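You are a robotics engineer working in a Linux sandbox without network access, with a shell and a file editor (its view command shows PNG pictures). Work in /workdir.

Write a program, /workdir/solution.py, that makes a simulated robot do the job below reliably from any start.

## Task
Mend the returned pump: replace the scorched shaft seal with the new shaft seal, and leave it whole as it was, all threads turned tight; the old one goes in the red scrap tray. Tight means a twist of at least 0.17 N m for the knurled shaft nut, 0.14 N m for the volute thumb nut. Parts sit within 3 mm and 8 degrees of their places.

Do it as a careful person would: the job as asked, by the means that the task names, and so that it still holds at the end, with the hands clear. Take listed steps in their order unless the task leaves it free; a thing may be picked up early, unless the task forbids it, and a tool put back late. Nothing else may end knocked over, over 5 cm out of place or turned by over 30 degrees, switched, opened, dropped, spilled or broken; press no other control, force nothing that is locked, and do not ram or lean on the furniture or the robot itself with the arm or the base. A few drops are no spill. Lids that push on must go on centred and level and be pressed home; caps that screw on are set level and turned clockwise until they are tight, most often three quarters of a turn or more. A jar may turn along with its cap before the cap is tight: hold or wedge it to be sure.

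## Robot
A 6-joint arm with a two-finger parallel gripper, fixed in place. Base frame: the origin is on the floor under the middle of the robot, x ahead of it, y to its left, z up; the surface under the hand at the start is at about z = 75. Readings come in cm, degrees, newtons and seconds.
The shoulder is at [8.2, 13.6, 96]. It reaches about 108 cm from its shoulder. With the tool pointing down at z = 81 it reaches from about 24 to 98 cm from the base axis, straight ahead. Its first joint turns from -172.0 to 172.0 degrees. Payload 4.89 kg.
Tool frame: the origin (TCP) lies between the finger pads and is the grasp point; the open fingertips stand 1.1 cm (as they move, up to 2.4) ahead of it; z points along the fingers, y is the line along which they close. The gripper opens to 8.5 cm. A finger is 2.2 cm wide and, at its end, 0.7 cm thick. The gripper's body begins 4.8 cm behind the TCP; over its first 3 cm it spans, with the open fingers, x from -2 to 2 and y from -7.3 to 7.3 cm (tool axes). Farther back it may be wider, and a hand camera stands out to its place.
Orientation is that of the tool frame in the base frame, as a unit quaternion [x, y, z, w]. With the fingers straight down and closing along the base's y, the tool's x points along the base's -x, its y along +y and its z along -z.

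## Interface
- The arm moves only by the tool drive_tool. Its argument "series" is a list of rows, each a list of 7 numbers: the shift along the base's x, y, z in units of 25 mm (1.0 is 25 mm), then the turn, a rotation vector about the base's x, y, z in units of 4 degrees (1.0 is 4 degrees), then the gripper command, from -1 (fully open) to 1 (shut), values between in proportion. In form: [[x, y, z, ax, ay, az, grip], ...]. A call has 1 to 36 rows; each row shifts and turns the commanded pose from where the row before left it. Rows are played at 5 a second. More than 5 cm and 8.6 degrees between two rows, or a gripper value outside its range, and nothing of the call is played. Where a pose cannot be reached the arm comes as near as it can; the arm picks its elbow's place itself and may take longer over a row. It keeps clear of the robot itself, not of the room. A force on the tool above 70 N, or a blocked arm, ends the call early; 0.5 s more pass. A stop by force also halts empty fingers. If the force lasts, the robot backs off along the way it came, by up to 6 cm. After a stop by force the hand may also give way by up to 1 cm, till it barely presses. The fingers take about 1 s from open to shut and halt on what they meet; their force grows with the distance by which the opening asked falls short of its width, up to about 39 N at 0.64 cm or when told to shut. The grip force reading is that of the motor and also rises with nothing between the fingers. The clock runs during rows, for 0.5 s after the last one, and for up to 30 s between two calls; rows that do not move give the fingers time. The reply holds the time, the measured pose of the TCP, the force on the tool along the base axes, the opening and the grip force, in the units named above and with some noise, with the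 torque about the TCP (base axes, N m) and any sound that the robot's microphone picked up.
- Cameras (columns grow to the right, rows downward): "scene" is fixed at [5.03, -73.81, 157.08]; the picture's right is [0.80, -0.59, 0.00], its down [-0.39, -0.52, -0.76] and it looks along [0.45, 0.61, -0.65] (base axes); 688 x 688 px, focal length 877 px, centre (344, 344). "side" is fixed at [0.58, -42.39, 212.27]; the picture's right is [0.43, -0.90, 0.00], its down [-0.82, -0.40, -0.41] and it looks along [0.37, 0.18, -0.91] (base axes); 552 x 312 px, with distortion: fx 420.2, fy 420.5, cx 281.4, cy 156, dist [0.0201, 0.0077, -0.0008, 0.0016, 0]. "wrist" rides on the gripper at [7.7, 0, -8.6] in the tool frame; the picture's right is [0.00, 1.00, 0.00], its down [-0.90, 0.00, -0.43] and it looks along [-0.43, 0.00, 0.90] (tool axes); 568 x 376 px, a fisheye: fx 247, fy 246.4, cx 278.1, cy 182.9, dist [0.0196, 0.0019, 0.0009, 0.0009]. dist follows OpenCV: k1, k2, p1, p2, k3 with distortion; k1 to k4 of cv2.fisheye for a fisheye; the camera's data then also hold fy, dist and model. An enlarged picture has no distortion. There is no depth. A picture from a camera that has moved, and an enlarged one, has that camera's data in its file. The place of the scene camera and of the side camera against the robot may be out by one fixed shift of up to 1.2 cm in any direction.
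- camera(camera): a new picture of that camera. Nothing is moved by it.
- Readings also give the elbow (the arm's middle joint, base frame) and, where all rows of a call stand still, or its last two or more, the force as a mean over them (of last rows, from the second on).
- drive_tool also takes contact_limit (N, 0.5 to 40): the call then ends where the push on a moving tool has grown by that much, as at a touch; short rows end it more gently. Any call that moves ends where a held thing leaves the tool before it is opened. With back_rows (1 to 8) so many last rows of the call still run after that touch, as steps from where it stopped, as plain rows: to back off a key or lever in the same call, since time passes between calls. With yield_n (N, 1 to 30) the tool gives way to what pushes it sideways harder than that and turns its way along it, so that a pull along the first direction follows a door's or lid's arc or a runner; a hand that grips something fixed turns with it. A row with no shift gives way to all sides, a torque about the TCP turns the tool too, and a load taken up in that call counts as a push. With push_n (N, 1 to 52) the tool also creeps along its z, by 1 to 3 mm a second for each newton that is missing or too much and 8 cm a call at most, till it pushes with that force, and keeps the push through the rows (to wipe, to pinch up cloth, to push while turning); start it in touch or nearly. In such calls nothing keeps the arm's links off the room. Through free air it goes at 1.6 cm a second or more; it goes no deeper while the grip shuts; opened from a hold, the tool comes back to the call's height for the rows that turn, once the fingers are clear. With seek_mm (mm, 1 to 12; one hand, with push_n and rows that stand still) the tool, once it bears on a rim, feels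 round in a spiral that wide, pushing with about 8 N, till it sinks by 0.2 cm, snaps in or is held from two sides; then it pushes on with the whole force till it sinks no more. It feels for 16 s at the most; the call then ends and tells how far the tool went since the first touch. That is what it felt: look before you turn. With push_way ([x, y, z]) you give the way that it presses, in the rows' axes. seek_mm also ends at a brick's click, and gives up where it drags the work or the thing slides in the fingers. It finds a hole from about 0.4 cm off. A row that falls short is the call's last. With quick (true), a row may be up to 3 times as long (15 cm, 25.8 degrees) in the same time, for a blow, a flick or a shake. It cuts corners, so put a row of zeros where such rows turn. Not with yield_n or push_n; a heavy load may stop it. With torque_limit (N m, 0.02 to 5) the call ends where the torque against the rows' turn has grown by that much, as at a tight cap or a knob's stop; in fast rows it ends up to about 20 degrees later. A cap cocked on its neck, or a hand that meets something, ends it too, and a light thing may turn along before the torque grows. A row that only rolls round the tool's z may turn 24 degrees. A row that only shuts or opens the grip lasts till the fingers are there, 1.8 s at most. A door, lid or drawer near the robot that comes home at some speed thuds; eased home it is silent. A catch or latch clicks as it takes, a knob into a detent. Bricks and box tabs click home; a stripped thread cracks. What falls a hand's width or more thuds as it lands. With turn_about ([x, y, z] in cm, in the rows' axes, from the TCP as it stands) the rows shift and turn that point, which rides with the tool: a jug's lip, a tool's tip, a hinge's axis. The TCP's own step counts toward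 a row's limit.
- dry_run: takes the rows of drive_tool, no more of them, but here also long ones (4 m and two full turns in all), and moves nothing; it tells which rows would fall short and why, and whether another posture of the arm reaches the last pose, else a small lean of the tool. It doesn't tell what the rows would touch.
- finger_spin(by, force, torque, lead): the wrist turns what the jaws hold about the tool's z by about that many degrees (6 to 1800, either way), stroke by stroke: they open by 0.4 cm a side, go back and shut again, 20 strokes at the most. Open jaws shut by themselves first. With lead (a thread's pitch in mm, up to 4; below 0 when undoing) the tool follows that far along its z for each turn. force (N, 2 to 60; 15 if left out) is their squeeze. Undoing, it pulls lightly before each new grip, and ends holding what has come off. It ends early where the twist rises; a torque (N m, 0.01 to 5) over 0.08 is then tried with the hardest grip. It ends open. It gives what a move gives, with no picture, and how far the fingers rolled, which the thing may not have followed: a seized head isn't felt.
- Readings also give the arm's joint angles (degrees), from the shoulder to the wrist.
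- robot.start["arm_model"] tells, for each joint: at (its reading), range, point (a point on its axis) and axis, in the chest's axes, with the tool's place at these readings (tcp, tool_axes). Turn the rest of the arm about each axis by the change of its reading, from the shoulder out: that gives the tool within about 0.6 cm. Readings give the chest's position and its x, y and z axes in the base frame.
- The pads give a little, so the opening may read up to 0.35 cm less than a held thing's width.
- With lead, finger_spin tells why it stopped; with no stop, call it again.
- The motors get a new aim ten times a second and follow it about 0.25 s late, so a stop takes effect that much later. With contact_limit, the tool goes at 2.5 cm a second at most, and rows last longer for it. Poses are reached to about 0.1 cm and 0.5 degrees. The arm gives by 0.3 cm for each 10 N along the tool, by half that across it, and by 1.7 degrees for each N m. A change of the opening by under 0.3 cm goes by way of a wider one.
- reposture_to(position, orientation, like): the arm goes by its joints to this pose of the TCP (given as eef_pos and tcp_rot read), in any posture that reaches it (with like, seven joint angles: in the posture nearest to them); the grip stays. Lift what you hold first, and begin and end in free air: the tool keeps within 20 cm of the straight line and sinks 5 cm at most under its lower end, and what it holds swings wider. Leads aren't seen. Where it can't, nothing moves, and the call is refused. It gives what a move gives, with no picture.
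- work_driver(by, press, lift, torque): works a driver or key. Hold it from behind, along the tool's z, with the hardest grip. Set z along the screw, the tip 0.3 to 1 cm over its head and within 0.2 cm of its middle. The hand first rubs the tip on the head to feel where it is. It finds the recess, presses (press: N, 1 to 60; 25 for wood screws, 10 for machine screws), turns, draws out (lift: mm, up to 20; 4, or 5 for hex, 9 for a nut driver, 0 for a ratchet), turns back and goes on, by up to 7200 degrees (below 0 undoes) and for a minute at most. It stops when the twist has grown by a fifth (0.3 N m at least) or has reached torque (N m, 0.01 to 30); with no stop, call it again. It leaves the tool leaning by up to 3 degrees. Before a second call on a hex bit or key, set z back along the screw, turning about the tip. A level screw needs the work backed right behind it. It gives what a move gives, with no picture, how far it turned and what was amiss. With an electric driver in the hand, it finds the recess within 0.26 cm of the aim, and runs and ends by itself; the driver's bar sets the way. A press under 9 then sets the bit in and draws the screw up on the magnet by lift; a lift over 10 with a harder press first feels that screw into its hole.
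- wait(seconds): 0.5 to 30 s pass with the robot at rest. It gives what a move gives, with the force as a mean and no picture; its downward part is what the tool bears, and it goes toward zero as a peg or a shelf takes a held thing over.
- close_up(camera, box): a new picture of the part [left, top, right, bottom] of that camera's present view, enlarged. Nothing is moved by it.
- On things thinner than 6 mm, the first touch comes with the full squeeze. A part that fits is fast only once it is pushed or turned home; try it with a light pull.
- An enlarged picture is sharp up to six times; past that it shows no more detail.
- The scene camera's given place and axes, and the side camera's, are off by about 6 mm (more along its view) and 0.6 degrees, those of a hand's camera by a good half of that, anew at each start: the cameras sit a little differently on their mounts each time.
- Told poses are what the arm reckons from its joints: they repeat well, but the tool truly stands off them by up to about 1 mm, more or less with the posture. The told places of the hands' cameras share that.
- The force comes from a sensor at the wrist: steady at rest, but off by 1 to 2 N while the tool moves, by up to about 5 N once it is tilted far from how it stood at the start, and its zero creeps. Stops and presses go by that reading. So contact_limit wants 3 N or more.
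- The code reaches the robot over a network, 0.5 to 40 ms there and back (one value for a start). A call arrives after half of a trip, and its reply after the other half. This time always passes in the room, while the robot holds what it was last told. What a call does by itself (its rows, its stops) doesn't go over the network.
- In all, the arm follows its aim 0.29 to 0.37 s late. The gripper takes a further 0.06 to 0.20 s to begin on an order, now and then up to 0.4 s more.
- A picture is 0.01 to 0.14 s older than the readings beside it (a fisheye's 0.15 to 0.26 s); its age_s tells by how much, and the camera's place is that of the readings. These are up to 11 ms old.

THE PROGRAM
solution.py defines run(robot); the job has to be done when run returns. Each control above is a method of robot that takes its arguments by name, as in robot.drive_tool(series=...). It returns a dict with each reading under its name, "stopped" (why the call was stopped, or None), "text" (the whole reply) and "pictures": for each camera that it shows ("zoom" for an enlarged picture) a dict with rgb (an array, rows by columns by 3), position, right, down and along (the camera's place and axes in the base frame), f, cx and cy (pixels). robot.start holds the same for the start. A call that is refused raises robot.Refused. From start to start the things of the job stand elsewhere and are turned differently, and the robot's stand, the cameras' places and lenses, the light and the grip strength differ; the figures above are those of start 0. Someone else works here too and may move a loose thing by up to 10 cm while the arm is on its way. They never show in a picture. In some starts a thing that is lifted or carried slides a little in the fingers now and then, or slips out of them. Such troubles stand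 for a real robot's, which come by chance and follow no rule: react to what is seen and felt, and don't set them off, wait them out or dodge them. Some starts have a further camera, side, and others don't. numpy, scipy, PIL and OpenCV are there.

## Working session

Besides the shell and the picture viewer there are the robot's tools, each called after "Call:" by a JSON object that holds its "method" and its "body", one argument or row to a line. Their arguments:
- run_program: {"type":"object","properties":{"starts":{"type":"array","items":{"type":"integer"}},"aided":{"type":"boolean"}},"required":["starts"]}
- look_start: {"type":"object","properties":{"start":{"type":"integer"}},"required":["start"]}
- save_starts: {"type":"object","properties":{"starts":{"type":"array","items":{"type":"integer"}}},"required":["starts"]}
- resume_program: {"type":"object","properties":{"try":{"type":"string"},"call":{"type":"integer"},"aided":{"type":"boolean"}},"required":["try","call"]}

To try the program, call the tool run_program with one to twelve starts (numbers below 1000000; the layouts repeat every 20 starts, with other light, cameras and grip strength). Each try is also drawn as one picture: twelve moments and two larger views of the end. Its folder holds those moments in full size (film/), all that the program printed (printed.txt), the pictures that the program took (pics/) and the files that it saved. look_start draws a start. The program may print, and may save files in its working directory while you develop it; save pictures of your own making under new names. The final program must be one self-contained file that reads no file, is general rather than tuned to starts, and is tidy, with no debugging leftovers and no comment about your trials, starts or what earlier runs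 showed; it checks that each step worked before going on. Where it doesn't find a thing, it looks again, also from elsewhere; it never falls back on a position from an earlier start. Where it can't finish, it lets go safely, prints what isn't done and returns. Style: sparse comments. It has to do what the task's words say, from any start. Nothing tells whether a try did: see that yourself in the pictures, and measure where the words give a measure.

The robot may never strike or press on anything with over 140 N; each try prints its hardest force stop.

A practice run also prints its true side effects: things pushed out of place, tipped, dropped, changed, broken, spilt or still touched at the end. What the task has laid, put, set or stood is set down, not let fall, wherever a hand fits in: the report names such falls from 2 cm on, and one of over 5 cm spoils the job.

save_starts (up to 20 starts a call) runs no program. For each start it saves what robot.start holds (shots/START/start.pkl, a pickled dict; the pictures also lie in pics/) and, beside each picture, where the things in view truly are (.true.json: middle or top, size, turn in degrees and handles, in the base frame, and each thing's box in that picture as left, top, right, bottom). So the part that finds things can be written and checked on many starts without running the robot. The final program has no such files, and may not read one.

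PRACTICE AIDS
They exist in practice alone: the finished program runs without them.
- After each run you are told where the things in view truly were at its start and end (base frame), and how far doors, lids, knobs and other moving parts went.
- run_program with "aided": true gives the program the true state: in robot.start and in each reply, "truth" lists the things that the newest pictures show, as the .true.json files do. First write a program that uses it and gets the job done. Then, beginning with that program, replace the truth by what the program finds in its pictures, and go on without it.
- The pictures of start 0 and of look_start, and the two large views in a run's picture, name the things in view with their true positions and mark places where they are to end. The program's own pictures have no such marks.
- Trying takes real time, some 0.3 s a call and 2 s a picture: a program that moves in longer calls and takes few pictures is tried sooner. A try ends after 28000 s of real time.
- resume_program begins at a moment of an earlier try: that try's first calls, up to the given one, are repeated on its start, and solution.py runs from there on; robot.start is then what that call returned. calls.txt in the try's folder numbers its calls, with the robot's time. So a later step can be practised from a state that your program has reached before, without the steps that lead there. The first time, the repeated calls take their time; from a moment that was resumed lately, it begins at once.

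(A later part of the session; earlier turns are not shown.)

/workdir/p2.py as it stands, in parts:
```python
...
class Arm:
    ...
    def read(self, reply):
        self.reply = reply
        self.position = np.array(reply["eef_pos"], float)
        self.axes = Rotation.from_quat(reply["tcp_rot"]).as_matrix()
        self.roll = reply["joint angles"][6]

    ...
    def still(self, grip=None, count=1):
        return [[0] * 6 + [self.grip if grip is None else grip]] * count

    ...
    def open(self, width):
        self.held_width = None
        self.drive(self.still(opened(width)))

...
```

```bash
        spot = at_height(spot, self.floor(spot) + kind.height * 0.7)
        view = self.arm.zoom(spot, kind.size + reach + 0.5)
        pose = self.best_pose(kind, spot, view, reach)
        others = [other for other in self.parts if other is not part and other.pose]
        if pose.fit < 0.36 or any(apart(other.pose.origin, pose.origin) < 1 for other in others):
            return None
        for rival in (other.kind for other in others):
            if rival is not kind and rival.golden == kind.golden and max(rival.size, kind.size) < 2:
                if self.best_pose(rival, spot, view, reach).fit > pose.fit:
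                    return None
        return pose

    def candidates(self, part, view):
        """Spots in a wide view that look like the part, likeliest first."""
        kind = part.kind
        plan = Plan(view, at_height(part.last_seen, self.bench + kind.height * 0.6), 45, 0.15)
        ray = (plan.points - view.eye) @ self.arm.axes
        usable = plan.seen & (ray[..., 0] > -0.56 * ray[..., 2])
        odd = ~bare_bench(plan)
        for known in self.fixtures() + [self.plate(), block(self.tray, (0, 0, 1.75), (6.7, 5.2, 1.75))]:
            odd &= ~known.shadow(plan)
        if kind.golden:
            odd = 0.4 * odd + 0.6 * golden(plan)
        elif kind is not VOLUTE:
            odd = 0.5 * odd + 0.5 * np.clip((plan.rgb.min(-1) - 90.0) / 70, 0, 1)
        for known in self.fixtures()[4:]:
            usable &= ~known.shadow(plan)
        cue = (odd * usable).astype(np.float32)
        scale = min(kind.size, 4.5) / plan.step
        score = cv2.GaussianBlur(cue, (0, 0), 0.55 * scale) - cv2.GaussianBlur(cue, (0, 0), 1.3 * scale)
        peaks = (score == cv2.dilate(score, np.ones((int(2 * scale),) * 2, np.uint8))) & (score > 0.1)
        spots = plan.points[peaks]
        order = np.argsort(apart(spots, part.last_seen) / 250 - score[peaks])
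        taken = [other.middle(other.pose) for other in self.parts if other.pose and other is not part]
        return [s for s in spots[order] if all(apart(s, t) > 2 for t in taken)]

    def locate(self, part):
        if part.pose:
            part.last_seen = part.middle(part.pose)
            above = at_height(part.last_seen, self.bench + PUMP_TOP + 5)
            part.pose = self.travel(above, tool(self.yaw)) and self.examine(part, part.last_seen) or None
            if part.pose:
                return
        for view in self.lookouts(part.last_seen):
            for spot in self.candidates(part, view)[:4]:
                part.pose = self.examine(part, spot, 1.0 + 0.35 * part.kind.size)
                if part.pose:
                    return
        raise Stuck(f"the {part.name} was not found")

    def on_post(self, part):
        """The pose of the part if it sits on its stud or on the shaft."""
        kind = part.kind
        self.arm.open(kind.opening)
        for yaw in (0, 40):
            self.go(self.seat(part, 5.5).origin + max(kind.lift - 3.5, 0) * (kind is not VOLUTE) * UP,
                    tool(self.yaw + yaw))
            plan = self.close_plan(kind, self.seat(part).origin, 0.8)
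            guesses = [self.seat(part, rise) for rise in np.arange(0, kind.lift - 0.5, 0.4)]
            poses = [refine(plan, kind.tubes, pose, [0.1, 0.1, 0.3, 0, 0, 1.0 * (kind is VOLUTE)])
                     for pose in match(plan, kind.tubes, guesses, 0.14)[:2]]
            pose = max(poses, key=lambda p: p.fit)
            if pose.fit > 0.3 and coloured_like(plan, kind, pose):
                return pose
        return None

    def look_in_hand(self, resting=False):
        """Measures how the part sits between the fingers."""
        arm, kind = self.arm, self.held.kind
        expected = Pose(arm.position + arm.axes @ self.in_hand.origin, arm.axes @ self.in_hand.axes)
        plan = self.close_plan(kind, expected.origin, 0.8)
        yaw = 2.0 * (kind is VOLUTE or not stance(expected))
        pose = refine(plan, kind.tubes, match(plan, kind.tubes, [expected], 0.8)[0], [0.3, 0.3, 0, 0, 0, yaw])
        if not resting and (apart(pose.origin, expected.origin) > 0.08 or pose.fit < 0.85 * self.in_hand.fit):
            guesses = [expected.moved(np.r_[0, 0, -drop, tilt * arm.axes[:, 1]])
                       for drop in (0, 0.3, 0.6) for tilt in range(-24, 25, 6)]
            poses = [refine(plan, kind.tubes, guess, [0.3, 0.3, 0.3, *(3 * np.abs(arm.axes[:2, 1])), yaw])
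                     for guess in match(plan, kind.tubes, guesses, 0.8)[:3]]
            pose = max(poses, key=lambda p: p.fit)
        if pose.fit > 0.25:
            self.in_hand = Pose((pose.origin - arm.position) @ arm.axes, arm.axes.T @ pose.axes, pose.fit)
E
cat > p4.py <<'E'


def finger_place(point, axes, height):
    """The TCP that has the point on the pads, at a height above their lowest corner."""
    cos, sin = -axes[2, 2], abs(axes[2, 0])
    depth = max((height - 1.1 * sin) / cos, min(height, 0.5))
    shift = (height - depth * cos) / sin - 1.1 if sin > 0.1 else 0.0
    return point - axes @ [shift * np.sign(axes[2, 0]), 0, FINGERTIP - depth]


class Mechanic(Workplace):
    def grip_point(self, part):
        """The middle of the gripped zone, and how far under it the fingertips may go."""
        kind, pose = part.kind, part.pose
        depth = (FINGERTIP - kind.over) / 2
        point = pose.carry(-depth * UP)
        return point, depth if stance(pose) == 1 else point[2] - self.floor(point) - 0.2

    def room_for(self, part, position, axes, opening):
        hover = position - 4.4 * axes[:, 2]
        if not (self.arm.reaches(position, axes) and self.arm.reaches(hover, axes)):
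            return -np.inf
        poses = [(p, axes) for p in (position, (position + hover) / 2, hover, hover + 5 * UP, hover + 11 * UP)]
        return self.clearance(poses, hand_points(opening), self.obstacles(part))

    def choose_grip(self, part, tried):
        kind, pose = part.kind, part.pose
        point, height = self.grip_point(part)
        if stance(pose):
            first = bearing(pose.axes[:, 0]) + 180 if kind is VOLUTE else self.yaw
            ways = [(first + yaw, kind.width) for yaw in sorted(range(-180, 180, 15), key=abs)]
        else:
            ways = [(bearing(pose.axes[:, 2]) + yaw, kind.height if yaw % 180 else kind.width)
                    for yaw in (0, 180, 90, 270)]
        best = (-0.5, None)
        for tilt, (yaw, width) in itertools.product((0, 15, -15, 30, -30, 45), ways):
            axes = tool(yaw, tilt)
            if any(np.abs(axes - other).max() < 0.3 for other in tried):
                continue
            room = self.room_for(part, finger_place(point, axes, height), axes, width + 1.3)
            best = max(best, (room - abs(tilt) / 100, (axes, width)), key=lambda b: b[0])
            if room > 1.0:
                break
        if best[1] is None:
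            raise Stuck(f"the {part.name} lies where the hand can't get at it")
        return best[1]

    def flip_place(self, part, axes):
        """The TCP for a grip at 45 degrees that clears the bench before and after half a roll."""
        kind = part.kind
        point, before = self.grip_point(part)
        after = kind.size + 0.1 if stance(part.pose) else kind.height - (FINGERTIP - kind.over) / 2 + 0.1
        shift, depth = (before - after) / np.sqrt(2), (before + after) / np.sqrt(2) - 1.1
        return point - axes @ [shift, 0, FINGERTIP - depth]

    def flip_grip(self, part):
        """Tool axes from which half a roll turns the part a quarter toward upright, if there is room."""
        pose = part.pose
        for yaw in range(0, 360, 20) if stance(pose) else [bearing(pose.axes[:, 2]) + 180]:
            axes = tool(yaw, 45)
            position = self.flip_place(part, axes)
            rolled = axes @ turn(180 * UP)
            if min(self.room_for(part, position, a, part.kind.opening) for a in (axes, rolled)) > 1.0:
                sweep = self.arm.between((position + 3.5 * UP, axes), (position + 3.5 * UP, rolled), 6)
                if self.clearance(sweep, hand_points(part.kind.opening), self.obstacles(part)) > 1.0:
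                    return axes
        return None

    def close_on(self, part, pose, width):
        arm = self.arm
        arm.drive(arm.still(1.0, 2))
        if not -0.5 < arm.reply["grip_width"] - width < 0.3:
            arm.open(width + 1.3)
            return False
        part.last_seen, part.pose = pose.origin, None
        self.held, arm.held_width = part, arm.reply["grip_width"]
        self.in_hand = Pose((pose.origin - arm.position) @ arm.axes, arm.axes.T @ pose.axes)
        self.look_in_hand(resting=True)
        return True

    def let_go(self):
        part, self.held = self.held, None
        if part:
            part.last_seen = self.arm.position
            self.arm.open(max(part.kind.opening, self.arm.reply["grip_width"] + 1.2))
        self.arm.move(self.arm.position - 4.4 * self.arm.axes[:, 2], step=2, rest=1)

    def pick(self, part):
        """Takes hold of a loose part; tells whether the grip is one for flipping it."""
        arm, tried = self.arm, []
        for _ in range(8):
            if not (part.pose and np.linalg.norm(arm.position - part.pose.origin) < 10):
                self.locate(part)
            wrong = stance(part.pose) != 1 and part is not self.old_seal
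            flip = self.flip_grip(part) if wrong and not tried else None
            axes, width = self.choose_grip(part, tried) if flip is None else (flip, part.kind.width)

            def place():
                point, height = self.grip_point(part)
                return finger_place(point, axes, height) if flip is None else self.flip_place(part, axes)

            arm.open(width + 1.3)
            if not self.travel(place() - 4.4 * axes[:, 2], axes):
                tried.append(axes)
                continue
            before, part.last_seen = part.pose, part.middle(part.pose)
            part.pose = self.examine(part, part.last_seen)
            if not part.pose or apart(part.pose.origin, before.origin) > 0.5 \
                    or part.pose.axes[:, 2] @ before.axes[:, 2] < 0.98:
                continue
            position = place()
            arm.move(position - 3 * axes[:, 2], axes)
            if not arm.feel(position - 0.7 * axes[:, 2], step=0.5):
                arm.settle(position - 0.7 * axes[:, 2], axes)
                arm.feel(position)
            if np.linalg.norm(arm.position - position) > 0.35:
                tried.append(axes)
            elif self.close_on(part, part.pose, width):
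                return flip is not None
            self.let_go()
        raise Stuck(f"the {part.name} could not be picked up")

    def fetch(self, part):
        """Ends with the part upright under an upright hand."""
        for _ in range(10):
            flipping = self.pick(part)
            axes = self.arm.axes
            if flipping:
                self.set_down(self.held_middle(), axes @ turn(180 * UP))
            elif part is self.old_seal or min(-axes[2, 2], -self.in_hand.axes[2, 2]) > 0.99:
                return
            else:
                self.set_down(*self.free_spot())
        raise Stuck(f"the {part.name} could not be stood upright")

    def held_middle(self):
        return self.arm.position + self.arm.axes @ self.held.middle(self.in_hand)

    def resting_place(self, spot, axes):
        """The TCP at which the held part, or else a fingertip, is down at the spot."""
        part = (self.in_hand.carry(body_points(self.held.kind)) @ axes[2]).min()
        hand = (hand_points(self.held.kind.width) @ axes[2]).min() - 0.1
        return at_height(spot - axes @ self.held.middle(self.in_hand), self.floor(spot) - min(part, hand))

    def level_axes(self, yaw):
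        """Tool axes that hold the part upright; for the volute, yaw is the side of its outlet."""
        axes = tool(yaw)
        if self.held.kind is VOLUTE:
            axes = tool(2 * yaw - 180 - bearing(axes @ self.in_hand.axes[:, 0]))
        lean = np.degrees(np.cross(axes @ self.in_hand.axes[:, 2], UP))
        return turn(lean) @ axes if 2.5 < np.linalg.norm(lean) < 35 else axes

    def free_spot(self, avoid=()):
        """A bare spot for the held part, with room to take it again or to flip it, and the tool axes."""
        arm, part = self.arm, self.held
        kind, points, blocks = part.kind, self.carried_points(), self.obstacles()
        now = Pose(arm.position + arm.axes @ self.in_hand.origin, arm.axes @ self.in_hand.axes)
        choices = [self.level_axes(self.yaw)] if stance(now) == 1 and -arm.axes[2, 2] > 0.99 else \
            [turn(yaw * UP) @ arm.axes for yaw in sorted(range(-180, 180, 30), key=abs)]
        spots = [self.pump.carry(np.array([back, side, 0.0])) for back in range(-12, 9, 2) for side in range(-44, 57, 2)]
        others = [(other.pose.origin, other.kind.size) for other in self.parts if other.pose]
        others += [(spot, 0) for spot in avoid]
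        for spot in sorted(spots, key=lambda s: apart(s, self.pump.carry(np.array([0, 8.0, 0])))):
            margin = max(around(margins, plan.pixel(spot), 0) for plan, margins in self.bare)
            if margin < kind.size + 3 or apart(spot, arm.shoulder) < 36 or apart(spot, self.tray.origin) < kind.size + 11 \
                    or any(apart(spot, other) < kind.size + size + 4.5 for other, size in others):
                continue
            for axes in choices:
                position = self.resting_place(spot, axes)
                poses = [(position + rise * UP, axes) for rise in (0, 5, 11)]
                if not arm.reaches(position, axes) or self.clearance(poses, points, blocks) < 2.5:
                    continue
                laid = Part(part.name, kind, pose=Pose(position + axes @ self.in_hand.origin, axes @ self.in_hand.axes))
                if stance(now) == 1 or part is self.old_seal or self.flip_grip(laid) is not None:
                    return spot, axes
        raise Stuck(f"there is no free spot for the {part.name}")

    def set_down(self, spot, axes):
        """Lowers the held part until it is felt to stand; tells whether it did."""
        arm, part = self.arm, self.held
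        if not self.travel(self.resting_place(spot, axes) + 1.5 * UP, axes):
            return False
        if -axes[2, 2] > 0.9:
            self.look_in_hand()
        position = self.resting_place(spot, axes)
        arm.feel(position - 0.8 * UP, limit=4, step=0.25)
        if arm.position[2] > position[2] + 0.7:
            arm.move(position + 4 * UP)
            return False
        spot = self.held_middle()
        part.pose = Pose(arm.position + arm.axes @ self.in_hand.origin, arm.axes @ self.in_hand.axes)
        self.let_go()
        if -axes[2, 2] < 0.9:
            self.travel(at_height(spot, self.bench + 9), tool(bearing(-axes[:, 2] * np.sign(axes[2, 0])) + 180))
        part.last_seen, part.pose = spot, self.examine(part, spot)
        return True

    def park(self):
        blocked = []
        while len(blocked) < 4:
            spot, axes = self.free_spot(blocked)
            if self.set_down(spot, axes):
                return True
            blocked.append(spot)
        raise Stuck(f"the {self.held.name} could not be set down")

    def regrip(self, kind, position, roll):
        """Opens, turns the wrist back to a roll and shuts again; gives the twist read while open."""
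        arm = self.arm
        arm.open(kind.opening)
        arm.drive(arm.rolling(arm.roll - roll, arm.grip))
        axes = tool(bearing(arm.axes[:, 0]))
        if np.linalg.norm(arm.position - position) > 0.06 or arm.axes[2, 2] > -0.99995:
            arm.move(position, axes)
        zero = arm.reply["torque"][2]
        arm.drive(arm.still(1.0))
        return zero

    def unscrew(self, part, rise):
        arm, kind = self.arm, part.kind
        for _ in range(16):
            self.regrip(kind, self.seat(part, rise + kind.over).origin, STROKE)
            arm.drive(arm.rolling(2 * STROKE, 1.0))
            rise = min(rise + kind.pitch * STROKE / 180, 6.2 * kind.pitch)
            if rise > 5.4 * kind.pitch:
                if not arm.move(arm.position + 0.6 * UP, step=0.2, contact_limit=5):
                    return
        raise Stuck(f"the {part.name} doesn't come undone")

    def take_off(self, part, pose):
        arm, kind = self.arm, part.kind
        rise = max(pose.origin[2] - self.seat(part).origin[2], 0.0)
        rise *= rise > 0.25
        pose = self.seat(part, rise)
        position, axes = pose.origin + kind.over * UP, tool(self.yaw)
        arm.move(position + 1.5 * UP + kind.lift / 3 * UP, axes)
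        arm.feel(position + 0.6 * UP, step=0.5)
        arm.settle(position + 0.6 * UP, axes)
        arm.feel(position)
        if kind.pitch:
            self.unscrew(part, rise)
            pose = upright(arm.position - kind.over * UP)
        if not self.close_on(part, pose, kind.width):
            self.let_go()
            return
        clear = at_height(arm.position, self.seat(part, kind.lift + kind.over + 0.5).origin[2])
        if arm.move(clear, step=0.5, contact_limit=15) and arm.move(clear, step=0.3, contact_limit=20):
            self.let_go()

    def obtain(self, part):
        for _ in range(3):
            pose = None if part.pose or self.held else self.on_post(part)
            if pose:
                self.take_off(part, pose)
            elif not self.held:
                self.fetch(part)
            if self.held:
                return
        raise Stuck(f"the {part.name} doesn't come off")

    def held_rise(self):
        arm = self.arm
        return (arm.position + arm.axes @ self.in_hand.origin)[2] - self.seat(self.held).origin[2]

    def insert(self, part):
        """Lowers the held part over its post; tells whether it went down."""
        arm, kind = self.arm, part.kind
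        allowed = 1.05 if kind.pitch else 0.25

        def pose_at(rise):
            axes = self.level_axes(self.yaw)
            return self.seat(part, rise).origin - axes @ self.in_hand.origin, axes

        self.go(*pose_at(kind.lift + 0.5))
        self.look_in_hand()
        arm.move(*pose_at(kind.lift))
        arm.settle(*pose_at(kind.lift))
        for _ in range(3):
            arm.feel(at_height(arm.position, pose_at(-0.5)[0][2]))
            if self.held_rise() < allowed:
                return True
            arm.drive(arm.still(count=3), push_n=5, seek_mm=3)
            if self.held_rise() < allowed:
                return True
        arm.move(at_height(arm.position, pose_at(kind.lift + 0.5)[0][2]), step=0.5, contact_limit=15)
        return False

    def tighten(self, part):
        """Turns in small steps, reading the twist at rest; tells whether the nut is tight."""
        arm, kind = self.arm, part.kind
        zero = self.regrip(kind, self.seat(part, kind.over).origin, -60)
        twists = []
        for step in range(30):
            arm.drive(arm.rolling(-4, 1.0) + arm.still(count=2))
            twists.append(arm.reply["torque"][2] - zero)
            if twists[-1] > kind.tight + 0.07:
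                return True
            if step > 8 and max(twists) < 0.08:
                return False
        return np.sort(twists)[-3] > 1.1 * kind.tight

    def screw_on(self, part):
        arm, kind, rise = self.arm, part.kind, self.held_rise()
        arm.drive(arm.rolling(arm.roll + STROKE, 1.0))
        for _ in range(14):
            if arm.drive(arm.rolling(-2 * STROKE, 1.0), torque_limit=0.12) and self.tighten(part):
                return True
            rise = max(rise - kind.pitch * STROKE / 180, 0)
            self.regrip(kind, self.seat(part, rise + kind.over).origin, -STROKE)
        return False

    def try_to_remove(self, part):
        self.obtain(part)
        self.park()
        return part.pose is not None

    def try_to_scrap(self, part):
        arm = self.arm
        self.obtain(part)
        for view in itertools.chain([None], self.lookouts(self.tray.origin)):
            if view is None:
                self.travel(at_height(self.tray.origin, self.bench + PUMP_TOP + 6), tool(self.yaw))
            tray = spot_tray(view or arm.camera(), self.pump.origin)
            if tray:
                self.tray = tray
                break
        else:
            raise Stuck("the scrap tray was not found")
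        points, blocks = self.carried_points(), self.obstacles()
        choices = [turn(yaw * UP) @ arm.axes for yaw in sorted(range(-180, 180, 15), key=abs)]
        choices = [(self.resting_place(tray.origin, axes), axes) for axes in choices]
        _, axes = max((c for c in choices if arm.reaches(*c)),
                      key=lambda c: min(self.clearance([c], points, blocks), 1.2))
        self.travel(self.resting_place(tray.origin, axes) + 9 * UP, axes)
        tray = spot_tray(arm.camera(), self.pump.origin)
        if tray and apart(tray.origin, self.tray.origin) > 2:
            self.tray = tray
            return False
        if not self.set_down(self.tray.origin, axes):
            return False
        self.travel(at_height(self.tray.origin, self.bench + PUMP_TOP + 5), tool(self.yaw))
        self.tray = spot_tray(arm.camera(), self.pump.origin) or self.tray
        self.locate(part)
        return self.in_tray(part.middle(part.pose), 0.5)

    def try_to_fit(self, part):
        self.obtain(part)
        if not self.insert(part):
            return False
        tight = not part.kind.pitch or self.screw_on(part)
        self.let_go()
        pose = self.on_post(part)
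        return tight and pose is not None and pose.origin[2] < self.seat(part, 0.3).origin[2]

    def persist(self, action, part):
        for _ in range(5):
            try:
                if action(part):
                    return
            except Dropped:
                self.let_go()
                self.arm.robot.wait(seconds=2)
        raise Stuck(f"the {part.name} didn't end where it belongs")

    def prepare(self):
        self.find_pump()
        self.survey()
        self.locate(self.new_seal)

    def steps(self):
        upper = [*self.thumb_nuts, self.volute, self.shaft_nut, self.impeller]
        return [*((f"take off the {part.name}", self.try_to_remove, part) for part in upper),
                ("put the scorched seal in the scrap tray", self.try_to_scrap, self.old_seal),
                *((f"fit the {part.name}", self.try_to_fit, part) for part in [self.new_seal, *upper[::-1]])]

    def withdraw(self):
        arm = self.arm
        if self.held:
            try:
                self.park()
            except (Stuck, Dropped):
                pass
            self.let_go()
        arm.open(max(arm.reply["grip_width"], 4.5))
        arm.move(at_height(arm.position, max(arm.position[2], BENCH + 36)))


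def run(robot):
    mechanic = Mechanic(robot)
    steps = mechanic.steps()
    try:
        mechanic.prepare()
        while steps:
            mechanic.persist(*steps[0][1:])
            steps.pop(0)
        print("Done: the pump has its new seal and all three nuts are tight.")
    except (Stuck, robot.Refused) as reason:
        print(f"Stopped: {reason}. Not done: {'; '.join(step[0] for step in steps)}.")
    mechanic.withdraw()
E
python3 - <<'E'
p='/workdir/p1.py'; s=open(p).read()
s=s.replace('''def around(image''','''def golden(plan):
    red, green, _, warmth = channels(plan)
    return (warmth > 0.16) & (green > 0.62 * red)


def around(image''').replace('''    red, green, blue, warmth = channels(plan)
    golden = (warmth > 0.18) & (green > 0.62 * red)
    spots = blobs(plan, golden, 1.2, 16)
''','''    green = channels(plan)[1]
    spots = blobs(plan, golden(plan), 1.2, 16)
''').replace('''    tray = upright(at_height(middle, centre[2]), angle + (90 if size[1] > size[0] else 0))
    tray.fit = 1 - np.abs(np.sort(size) - [10.2, 13.2]).max() / 4
    return tray
''','''    if np.abs(np.sort(size) - [10.7, 13.7]).max() > 2.2:
        return None
    return upright(at_height(middle, centre[2]), angle + (90 if size[1] > size[0] else 0))
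''').replace('''    leaflet = upright(at_height((a + b) / 2, centre[2]), bearing(b - a) - 90)
    leaflet.fit = apart(a, b)
    return leaflet
''','''    return upright(at_height((a + b) / 2, centre[2]), bearing(b - a) - 90) if apart(a, b) > 36 else None


def calibrate(sightings, nuts, doubt):
    """The camera correction and the two nut tops that explain the sightings; doubt is that of their height."""
    def places(values):
        return [nut + [*values[6 + 2 * k:8 + 2 * k], values[10]] for k, nut in enumerate(nuts)]

    def misfit(values):
        tops = places(values)
        errors = [(View(picture, values[:6]).project(tops[k]) - pixel) * 900 / picture["f"]
                  for picture, k, pixel in sightings]
        return np.r_[np.concatenate(errors), (apart(*tops) - 2 * STUD) / 0.01, values[:6] / 0.3, values[10] / doubt]

    values = least_squares(misfit, np.zeros(11), loss="soft_l1", f_scale=2).x
    return values[:6], places(values)
''')
open(p,'w').write(s)
p='/workdir/p2.py'; s=open(p).read()
s=s.replace('''        self.axes = Rotation.from_quat(reply["tcp_rot"]).as_matrix()
''','''        self.axes = Rotation.from_quat(reply["tcp_rot"]).as_matrix()
        self.roll = reply["joint angles"][6]
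''').replace('''            rows += [[*shift, *(spin / 4), self.grip] for spin in spins.as_rotvec(degrees=True)]
''','''            rows += [[*shift, *(spin / 4), self.grip] for spin in spins.as_rotvec(degrees=True)]
            rows += self.still(count=len(poses) > 1 and np.abs(shift).max() > 0.1)
''')
open(p,'w').write(s)
E
cat > dev/tail.py <<'E'


# ---- dev harness ----
import pickle, traceback, os
_log = open('log.txt', 'w')
def L(*a):
    print(*a, file=_log, flush=True)
np.set_printoptions(precision=2, suppress=True, linewidth=200)
def _f(x):
    if isinstance(x, Pose): return f'P({x.origin} z={x.axes[:,2]} yaw={bearing(x.axes[:,0]):.1f} fit={x.fit:.2f})'
    if isinstance(x, Part): return x.name
    if isinstance(x, Kind): return f'K{x.width}'
    if isinstance(x, (list, tuple)): return '[' + ' '.join(_f(y) for y in x[:4]) + ']'
    if isinstance(x, np.ndarray) and x.shape == (3, 3): return f'R({bearing(x[:,0]):.0f},{np.degrees(np.arcsin(x[2,0])):.0f})'
    if isinstance(x, View): return 'view'
    return str(x)[:60]
_depth = [0]
def _trace(cls, name, after=None):
    fn = getattr(cls, name)
    def w(self, *a, **k):
        _depth[0] += 1
        try:
            r = fn(self, *a, **k)
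        except Exception as e:
            L('  ' * _depth[0] + f'{name} {_f(a)} RAISED {type(e).__name__} {e}'); raise
        finally:
            _depth[0] -= 1
        arm = getattr(self, 'arm', self)
        L('  ' * _depth[0] + f'[{arm.reply["time_s"]:.0f} c{Spy.calls} p{Spy.pics}] {name} {_f(a)} -> {_f(r)} {after(self) if after else ""}')
        return r
    setattr(cls, name, w)
for n in 'find_pump on_post examine locate choose_grip close_on pick fetch free_spot set_down unscrew take_off tighten screw_on try_to_remove try_to_scrap try_to_fit best_pose'.split():
    _trace(Mechanic, n)
_trace(Mechanic, 'look_in_hand', lambda s: _f(s.in_hand) + Spy.truth_in_hand(s))
_trace(Mechanic, 'insert', lambda s: f'rise {s.held_rise():.2f}')
_trace(Mechanic, 'measure_pump', lambda s: f'{s.arm.correction} {_f(s.pump)}')
_trace(Mechanic, 'survey', lambda s: f'{_f(s.tray)} {_f(s.leaflet)}')
class Spy:
    calls = 0; pics = 0; truth = []; hook = None
    def __init__(s, r):
        s.r = r; s.start = r.start; s.Refused = r.Refused
    @staticmethod
    def truth_in_hand(m):
        c = [t for t in Spy.truth if 'centre' in t and 'tray' not in t['name']]
        if not c: return ''
        t = min(c, key=lambda t: np.linalg.norm(t['centre'] - m.held_middle()))
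        return f' TRUE d={(t["centre"] - m.held_middle()) @ m.arm.axes} tilt={t["tilt"]}'
    def __getattr__(s, n):
        fn = getattr(s.r, n)
        def w(**k):
            if Spy.hook: Spy.hook(s, n, k)
            r = fn(**k); Spy.calls += 1
            if n in ('camera', 'close_up'):
                Spy.pics += 1; Spy.truth = r.get('truth', [])
            extra = [l[:110] for l in r['text'].split('\n') if not l.startswith(('time_s', 'eef_pos', 'tcp_rot', 'wrist_force', 'torque:', 'grip_', 'joint', 'elbow', 'chest', 'mean f', 'stops so'))]
            if n == 'drive_tool':
                o = {a: b for a, b in k.items() if a != 'series'}
                print(f"c{Spy.calls} t={r['time_s']} n={len(k['series'])} {o} p={r['eef_pos']} q7={r['joint angles'][6]} F={r['wrist_force']} Tz={r['torque'][2]} w={r['grip_width']} {extra}", file=_moves, flush=True)
                if any('heard' in e or 'left the' in e or 'short' in e or 'block' in e for e in extra): L('   !!', Spy.calls, r['time_s'], r['eef_pos'], extra)
            return r
        return w
_moves = open('moves.txt', 'w')
_run = run
def run(robot):
    try:
        _run(Spy(robot))
    except Exception:
        L(traceback.format_exc()); print(traceback.format_exc()[-600:])
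E
cat > mk.sh <<'E'
#!/bin/bash
cd /workdir; cat p0.py p1.py p2.py p3.py p4.py > clean.py; cat clean.py "$@" > solution.py; python3 -m py_compile solution.py && wc -l solution.py
E
./mk.sh dev/tail.py
```

```text
1307 solution.py
```

Call:
{"method": "run_program", "body": {
  "starts": [3,5],
  "aided": true
}}

```text
start 3: the program ran to its end; ended at 0 s after 0 calls; force stops 0; side effects: none; picture: runs/012_start3/film.png
truly, at the start (base frame, cm): new shaft seal middle [26.6, -43.2, 75.9], turned -17.0 degrees; pump volute middle [19.7, -52.2, 94.1], turned -135.0 degrees; volute thumb nut middle [24.3, -49.2, 95.8], turned -135.0 degrees; volute thumb nut middle [16.7, -56.9, 95.8], turned -135.0 degrees; red scrap tray top [11.3, -73.5, 75.4], turned -135.0 degrees
truly, at the end (base frame, cm): new shaft seal middle [26.6, -43.2, 75.9], turned -17.0 degrees; pump volute middle [19.7, -52.2, 94.1], turned -135.0 degrees; volute thumb nut middle [24.3, -49.2, 95.8], turned -135.0 degrees; volute thumb nut middle [16.7, -56.9, 95.8], turned -135.0 degrees; red scrap tray top [11.3, -73.5, 75.4], turned -135.0 degrees
max(arm.position[2], above[2])), axes), (above, axes)], rest=1)
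    ~~~~~~~~~~^^^^^^^^^^^^^^^^^^^^^^^^^^^^^^^^^^^^^^^^^^^^^^^^^^^^^^^^^^^^^^^^^^^^^^^^^^^^^^^^^^^
  File "solution.py", line 434, in follow
    rows += self.still(count=len(poses) > 1 and np.abs(shift).max() > 0.1)
            ~~~~~~~~~~^^^^^^^^^^^^^^^^^^^^^^^^^^^^^^^^^^^^^^^^^^^^^^^^^^^^
  File "solution.py", line 417, in still
    return [[0] * 6 + [self.grip if grip is None else grip]] * count
           ~~~~~~~~~~~~~~~~~~~~~~~~~~~~~~~~~~~~~~~~~~~~~~~~~~^~~~~~~
TypeError: can't multiply sequence by non-int of type 'numpy.bool'

start 5: the program ran to its end; ended at 0 s after 0 calls; force stops 0; side effects: none; picture: runs/012_start5/film.png
truly, at the start (base frame, cm): new shaft seal middle [27.4, -42.9, 75.9], turned 175.0 degrees; pump volute middle [19.7, -52.2, 94.1], turned -135.0 degrees; volute thumb nut middle [24.3, -49.2, 95.8], turned -135.0 degrees; volute thumb nut middle [16.7, -56.9, 95.8], turned -135.0 degrees; red scrap tray top [11.3, -73.5, 75.4], turned -135.0 degrees
truly, at the end (base frame, cm): new shaft seal middle [27.4, -42.9, 75.9], turned 175.0 degrees; pump volute middle [19.7, -52.2, 94.1], turned -135.0 degrees; volute thumb nut middle [24.3, -49.2, 95.8], turned -135.0 degrees; volute thumb nut middle [16.7, -56.9, 95.8], turned -135.0 degrees; red scrap tray top [11.3, -73.5, 75.4], turned -135.0 degrees
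max(arm.position[2], above[2])), axes), (above, axes)], rest=1)
    ~~~~~~~~~~^^^^^^^^^^^^^^^^^^^^^^^^^^^^^^^^^^^^^^^^^^^^^^^^^^^^^^^^^^^^^^^^^^^^^^^^^^^^^^^^^^^
  File "solution.py", line 434, in follow
    rows += self.still(count=len(poses) > 1 and np.abs(shift).max() > 0.1)
            ~~~~~~~~~~^^^^^^^^^^^^^^^^^^^^^^^^^^^^^^^^^^^^^^^^^^^^^^^^^^^^
  File "solution.py", line 417, in still
    return [[0] * 6 + [self.grip if grip is None else grip]] * count
           ~~~~~~~~~~~~~~~~~~~~~~~~~~~~~~~~~~~~~~~~~~~~~~~~~~^~~~~~~
TypeError: can't multiply sequence by non-int of type 'numpy.bool'
```

```bash
cd /workdir && python3 - <<'E'
p='p2.py'; s=open(p).read()
s=s.replace('''            rows += self.still(count=len(poses) > 1 and np.abs(shift).max() > 0.1)
''','''            if len(poses) > 1 and np.abs(shift).max() > 0.1:
                rows += self.still()
''')
open(p,'w').write(s)
E
./mk.sh dev/tail.py; python3 -m pyflakes clean.py 2>&1 | head
```

```text
1308 solution.py
python3.13: No module named pyflakes
```

Call:
{"method": "run_program", "body": {
  "starts": [3],
  "aided": true
}}

```text
start 3: the program ran to its end; ended at 1314 s after 795 calls; force stops 0; side effects: none; picture: runs/013_start3/film.png
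truly, at the start (base frame, cm): new shaft seal middle [26.6, -43.2, 75.9], turned -17.0 degrees; pump volute middle [19.7, -52.2, 94.1], turned -135.0 degrees; volute thumb nut middle [24.3, -49.2, 95.8], turned -135.0 degrees; volute thumb nut middle [16.7, -56.9, 95.8], turned -135.0 degrees; red scrap tray top [11.3, -73.5, 75.4], turned -135.0 degrees
truly, at the end (base frame, cm): new shaft seal middle [20.5, -53.0, 91.9], turned 12.0 degrees; pump volute middle [19.7, -52.3, 94.1], turned -136.0 degrees; knurled shaft nut middle [20.5, -53.0, 95.4], turned -132.0 degrees; volute thumb nut middle [24.3, -49.2, 95.9], turned 171.0 degrees; volute thumb nut middle [16.7, -56.9, 95.8], turned 14.0 degrees; scorched shaft seal middle [11.3, -73.6, 76.3], turned -134.0 degrees; red scrap tray top [11.3, -73.5, 75.4], turned -135.0 degrees; leaflet middle [52.1, -59.3, 88.3], turned -133.0 degrees; red scrap tray middle [11.3, -73.5, 76.7], turned -135.0 degrees
Done: the pump has its new seal and all three nuts are tight.
```

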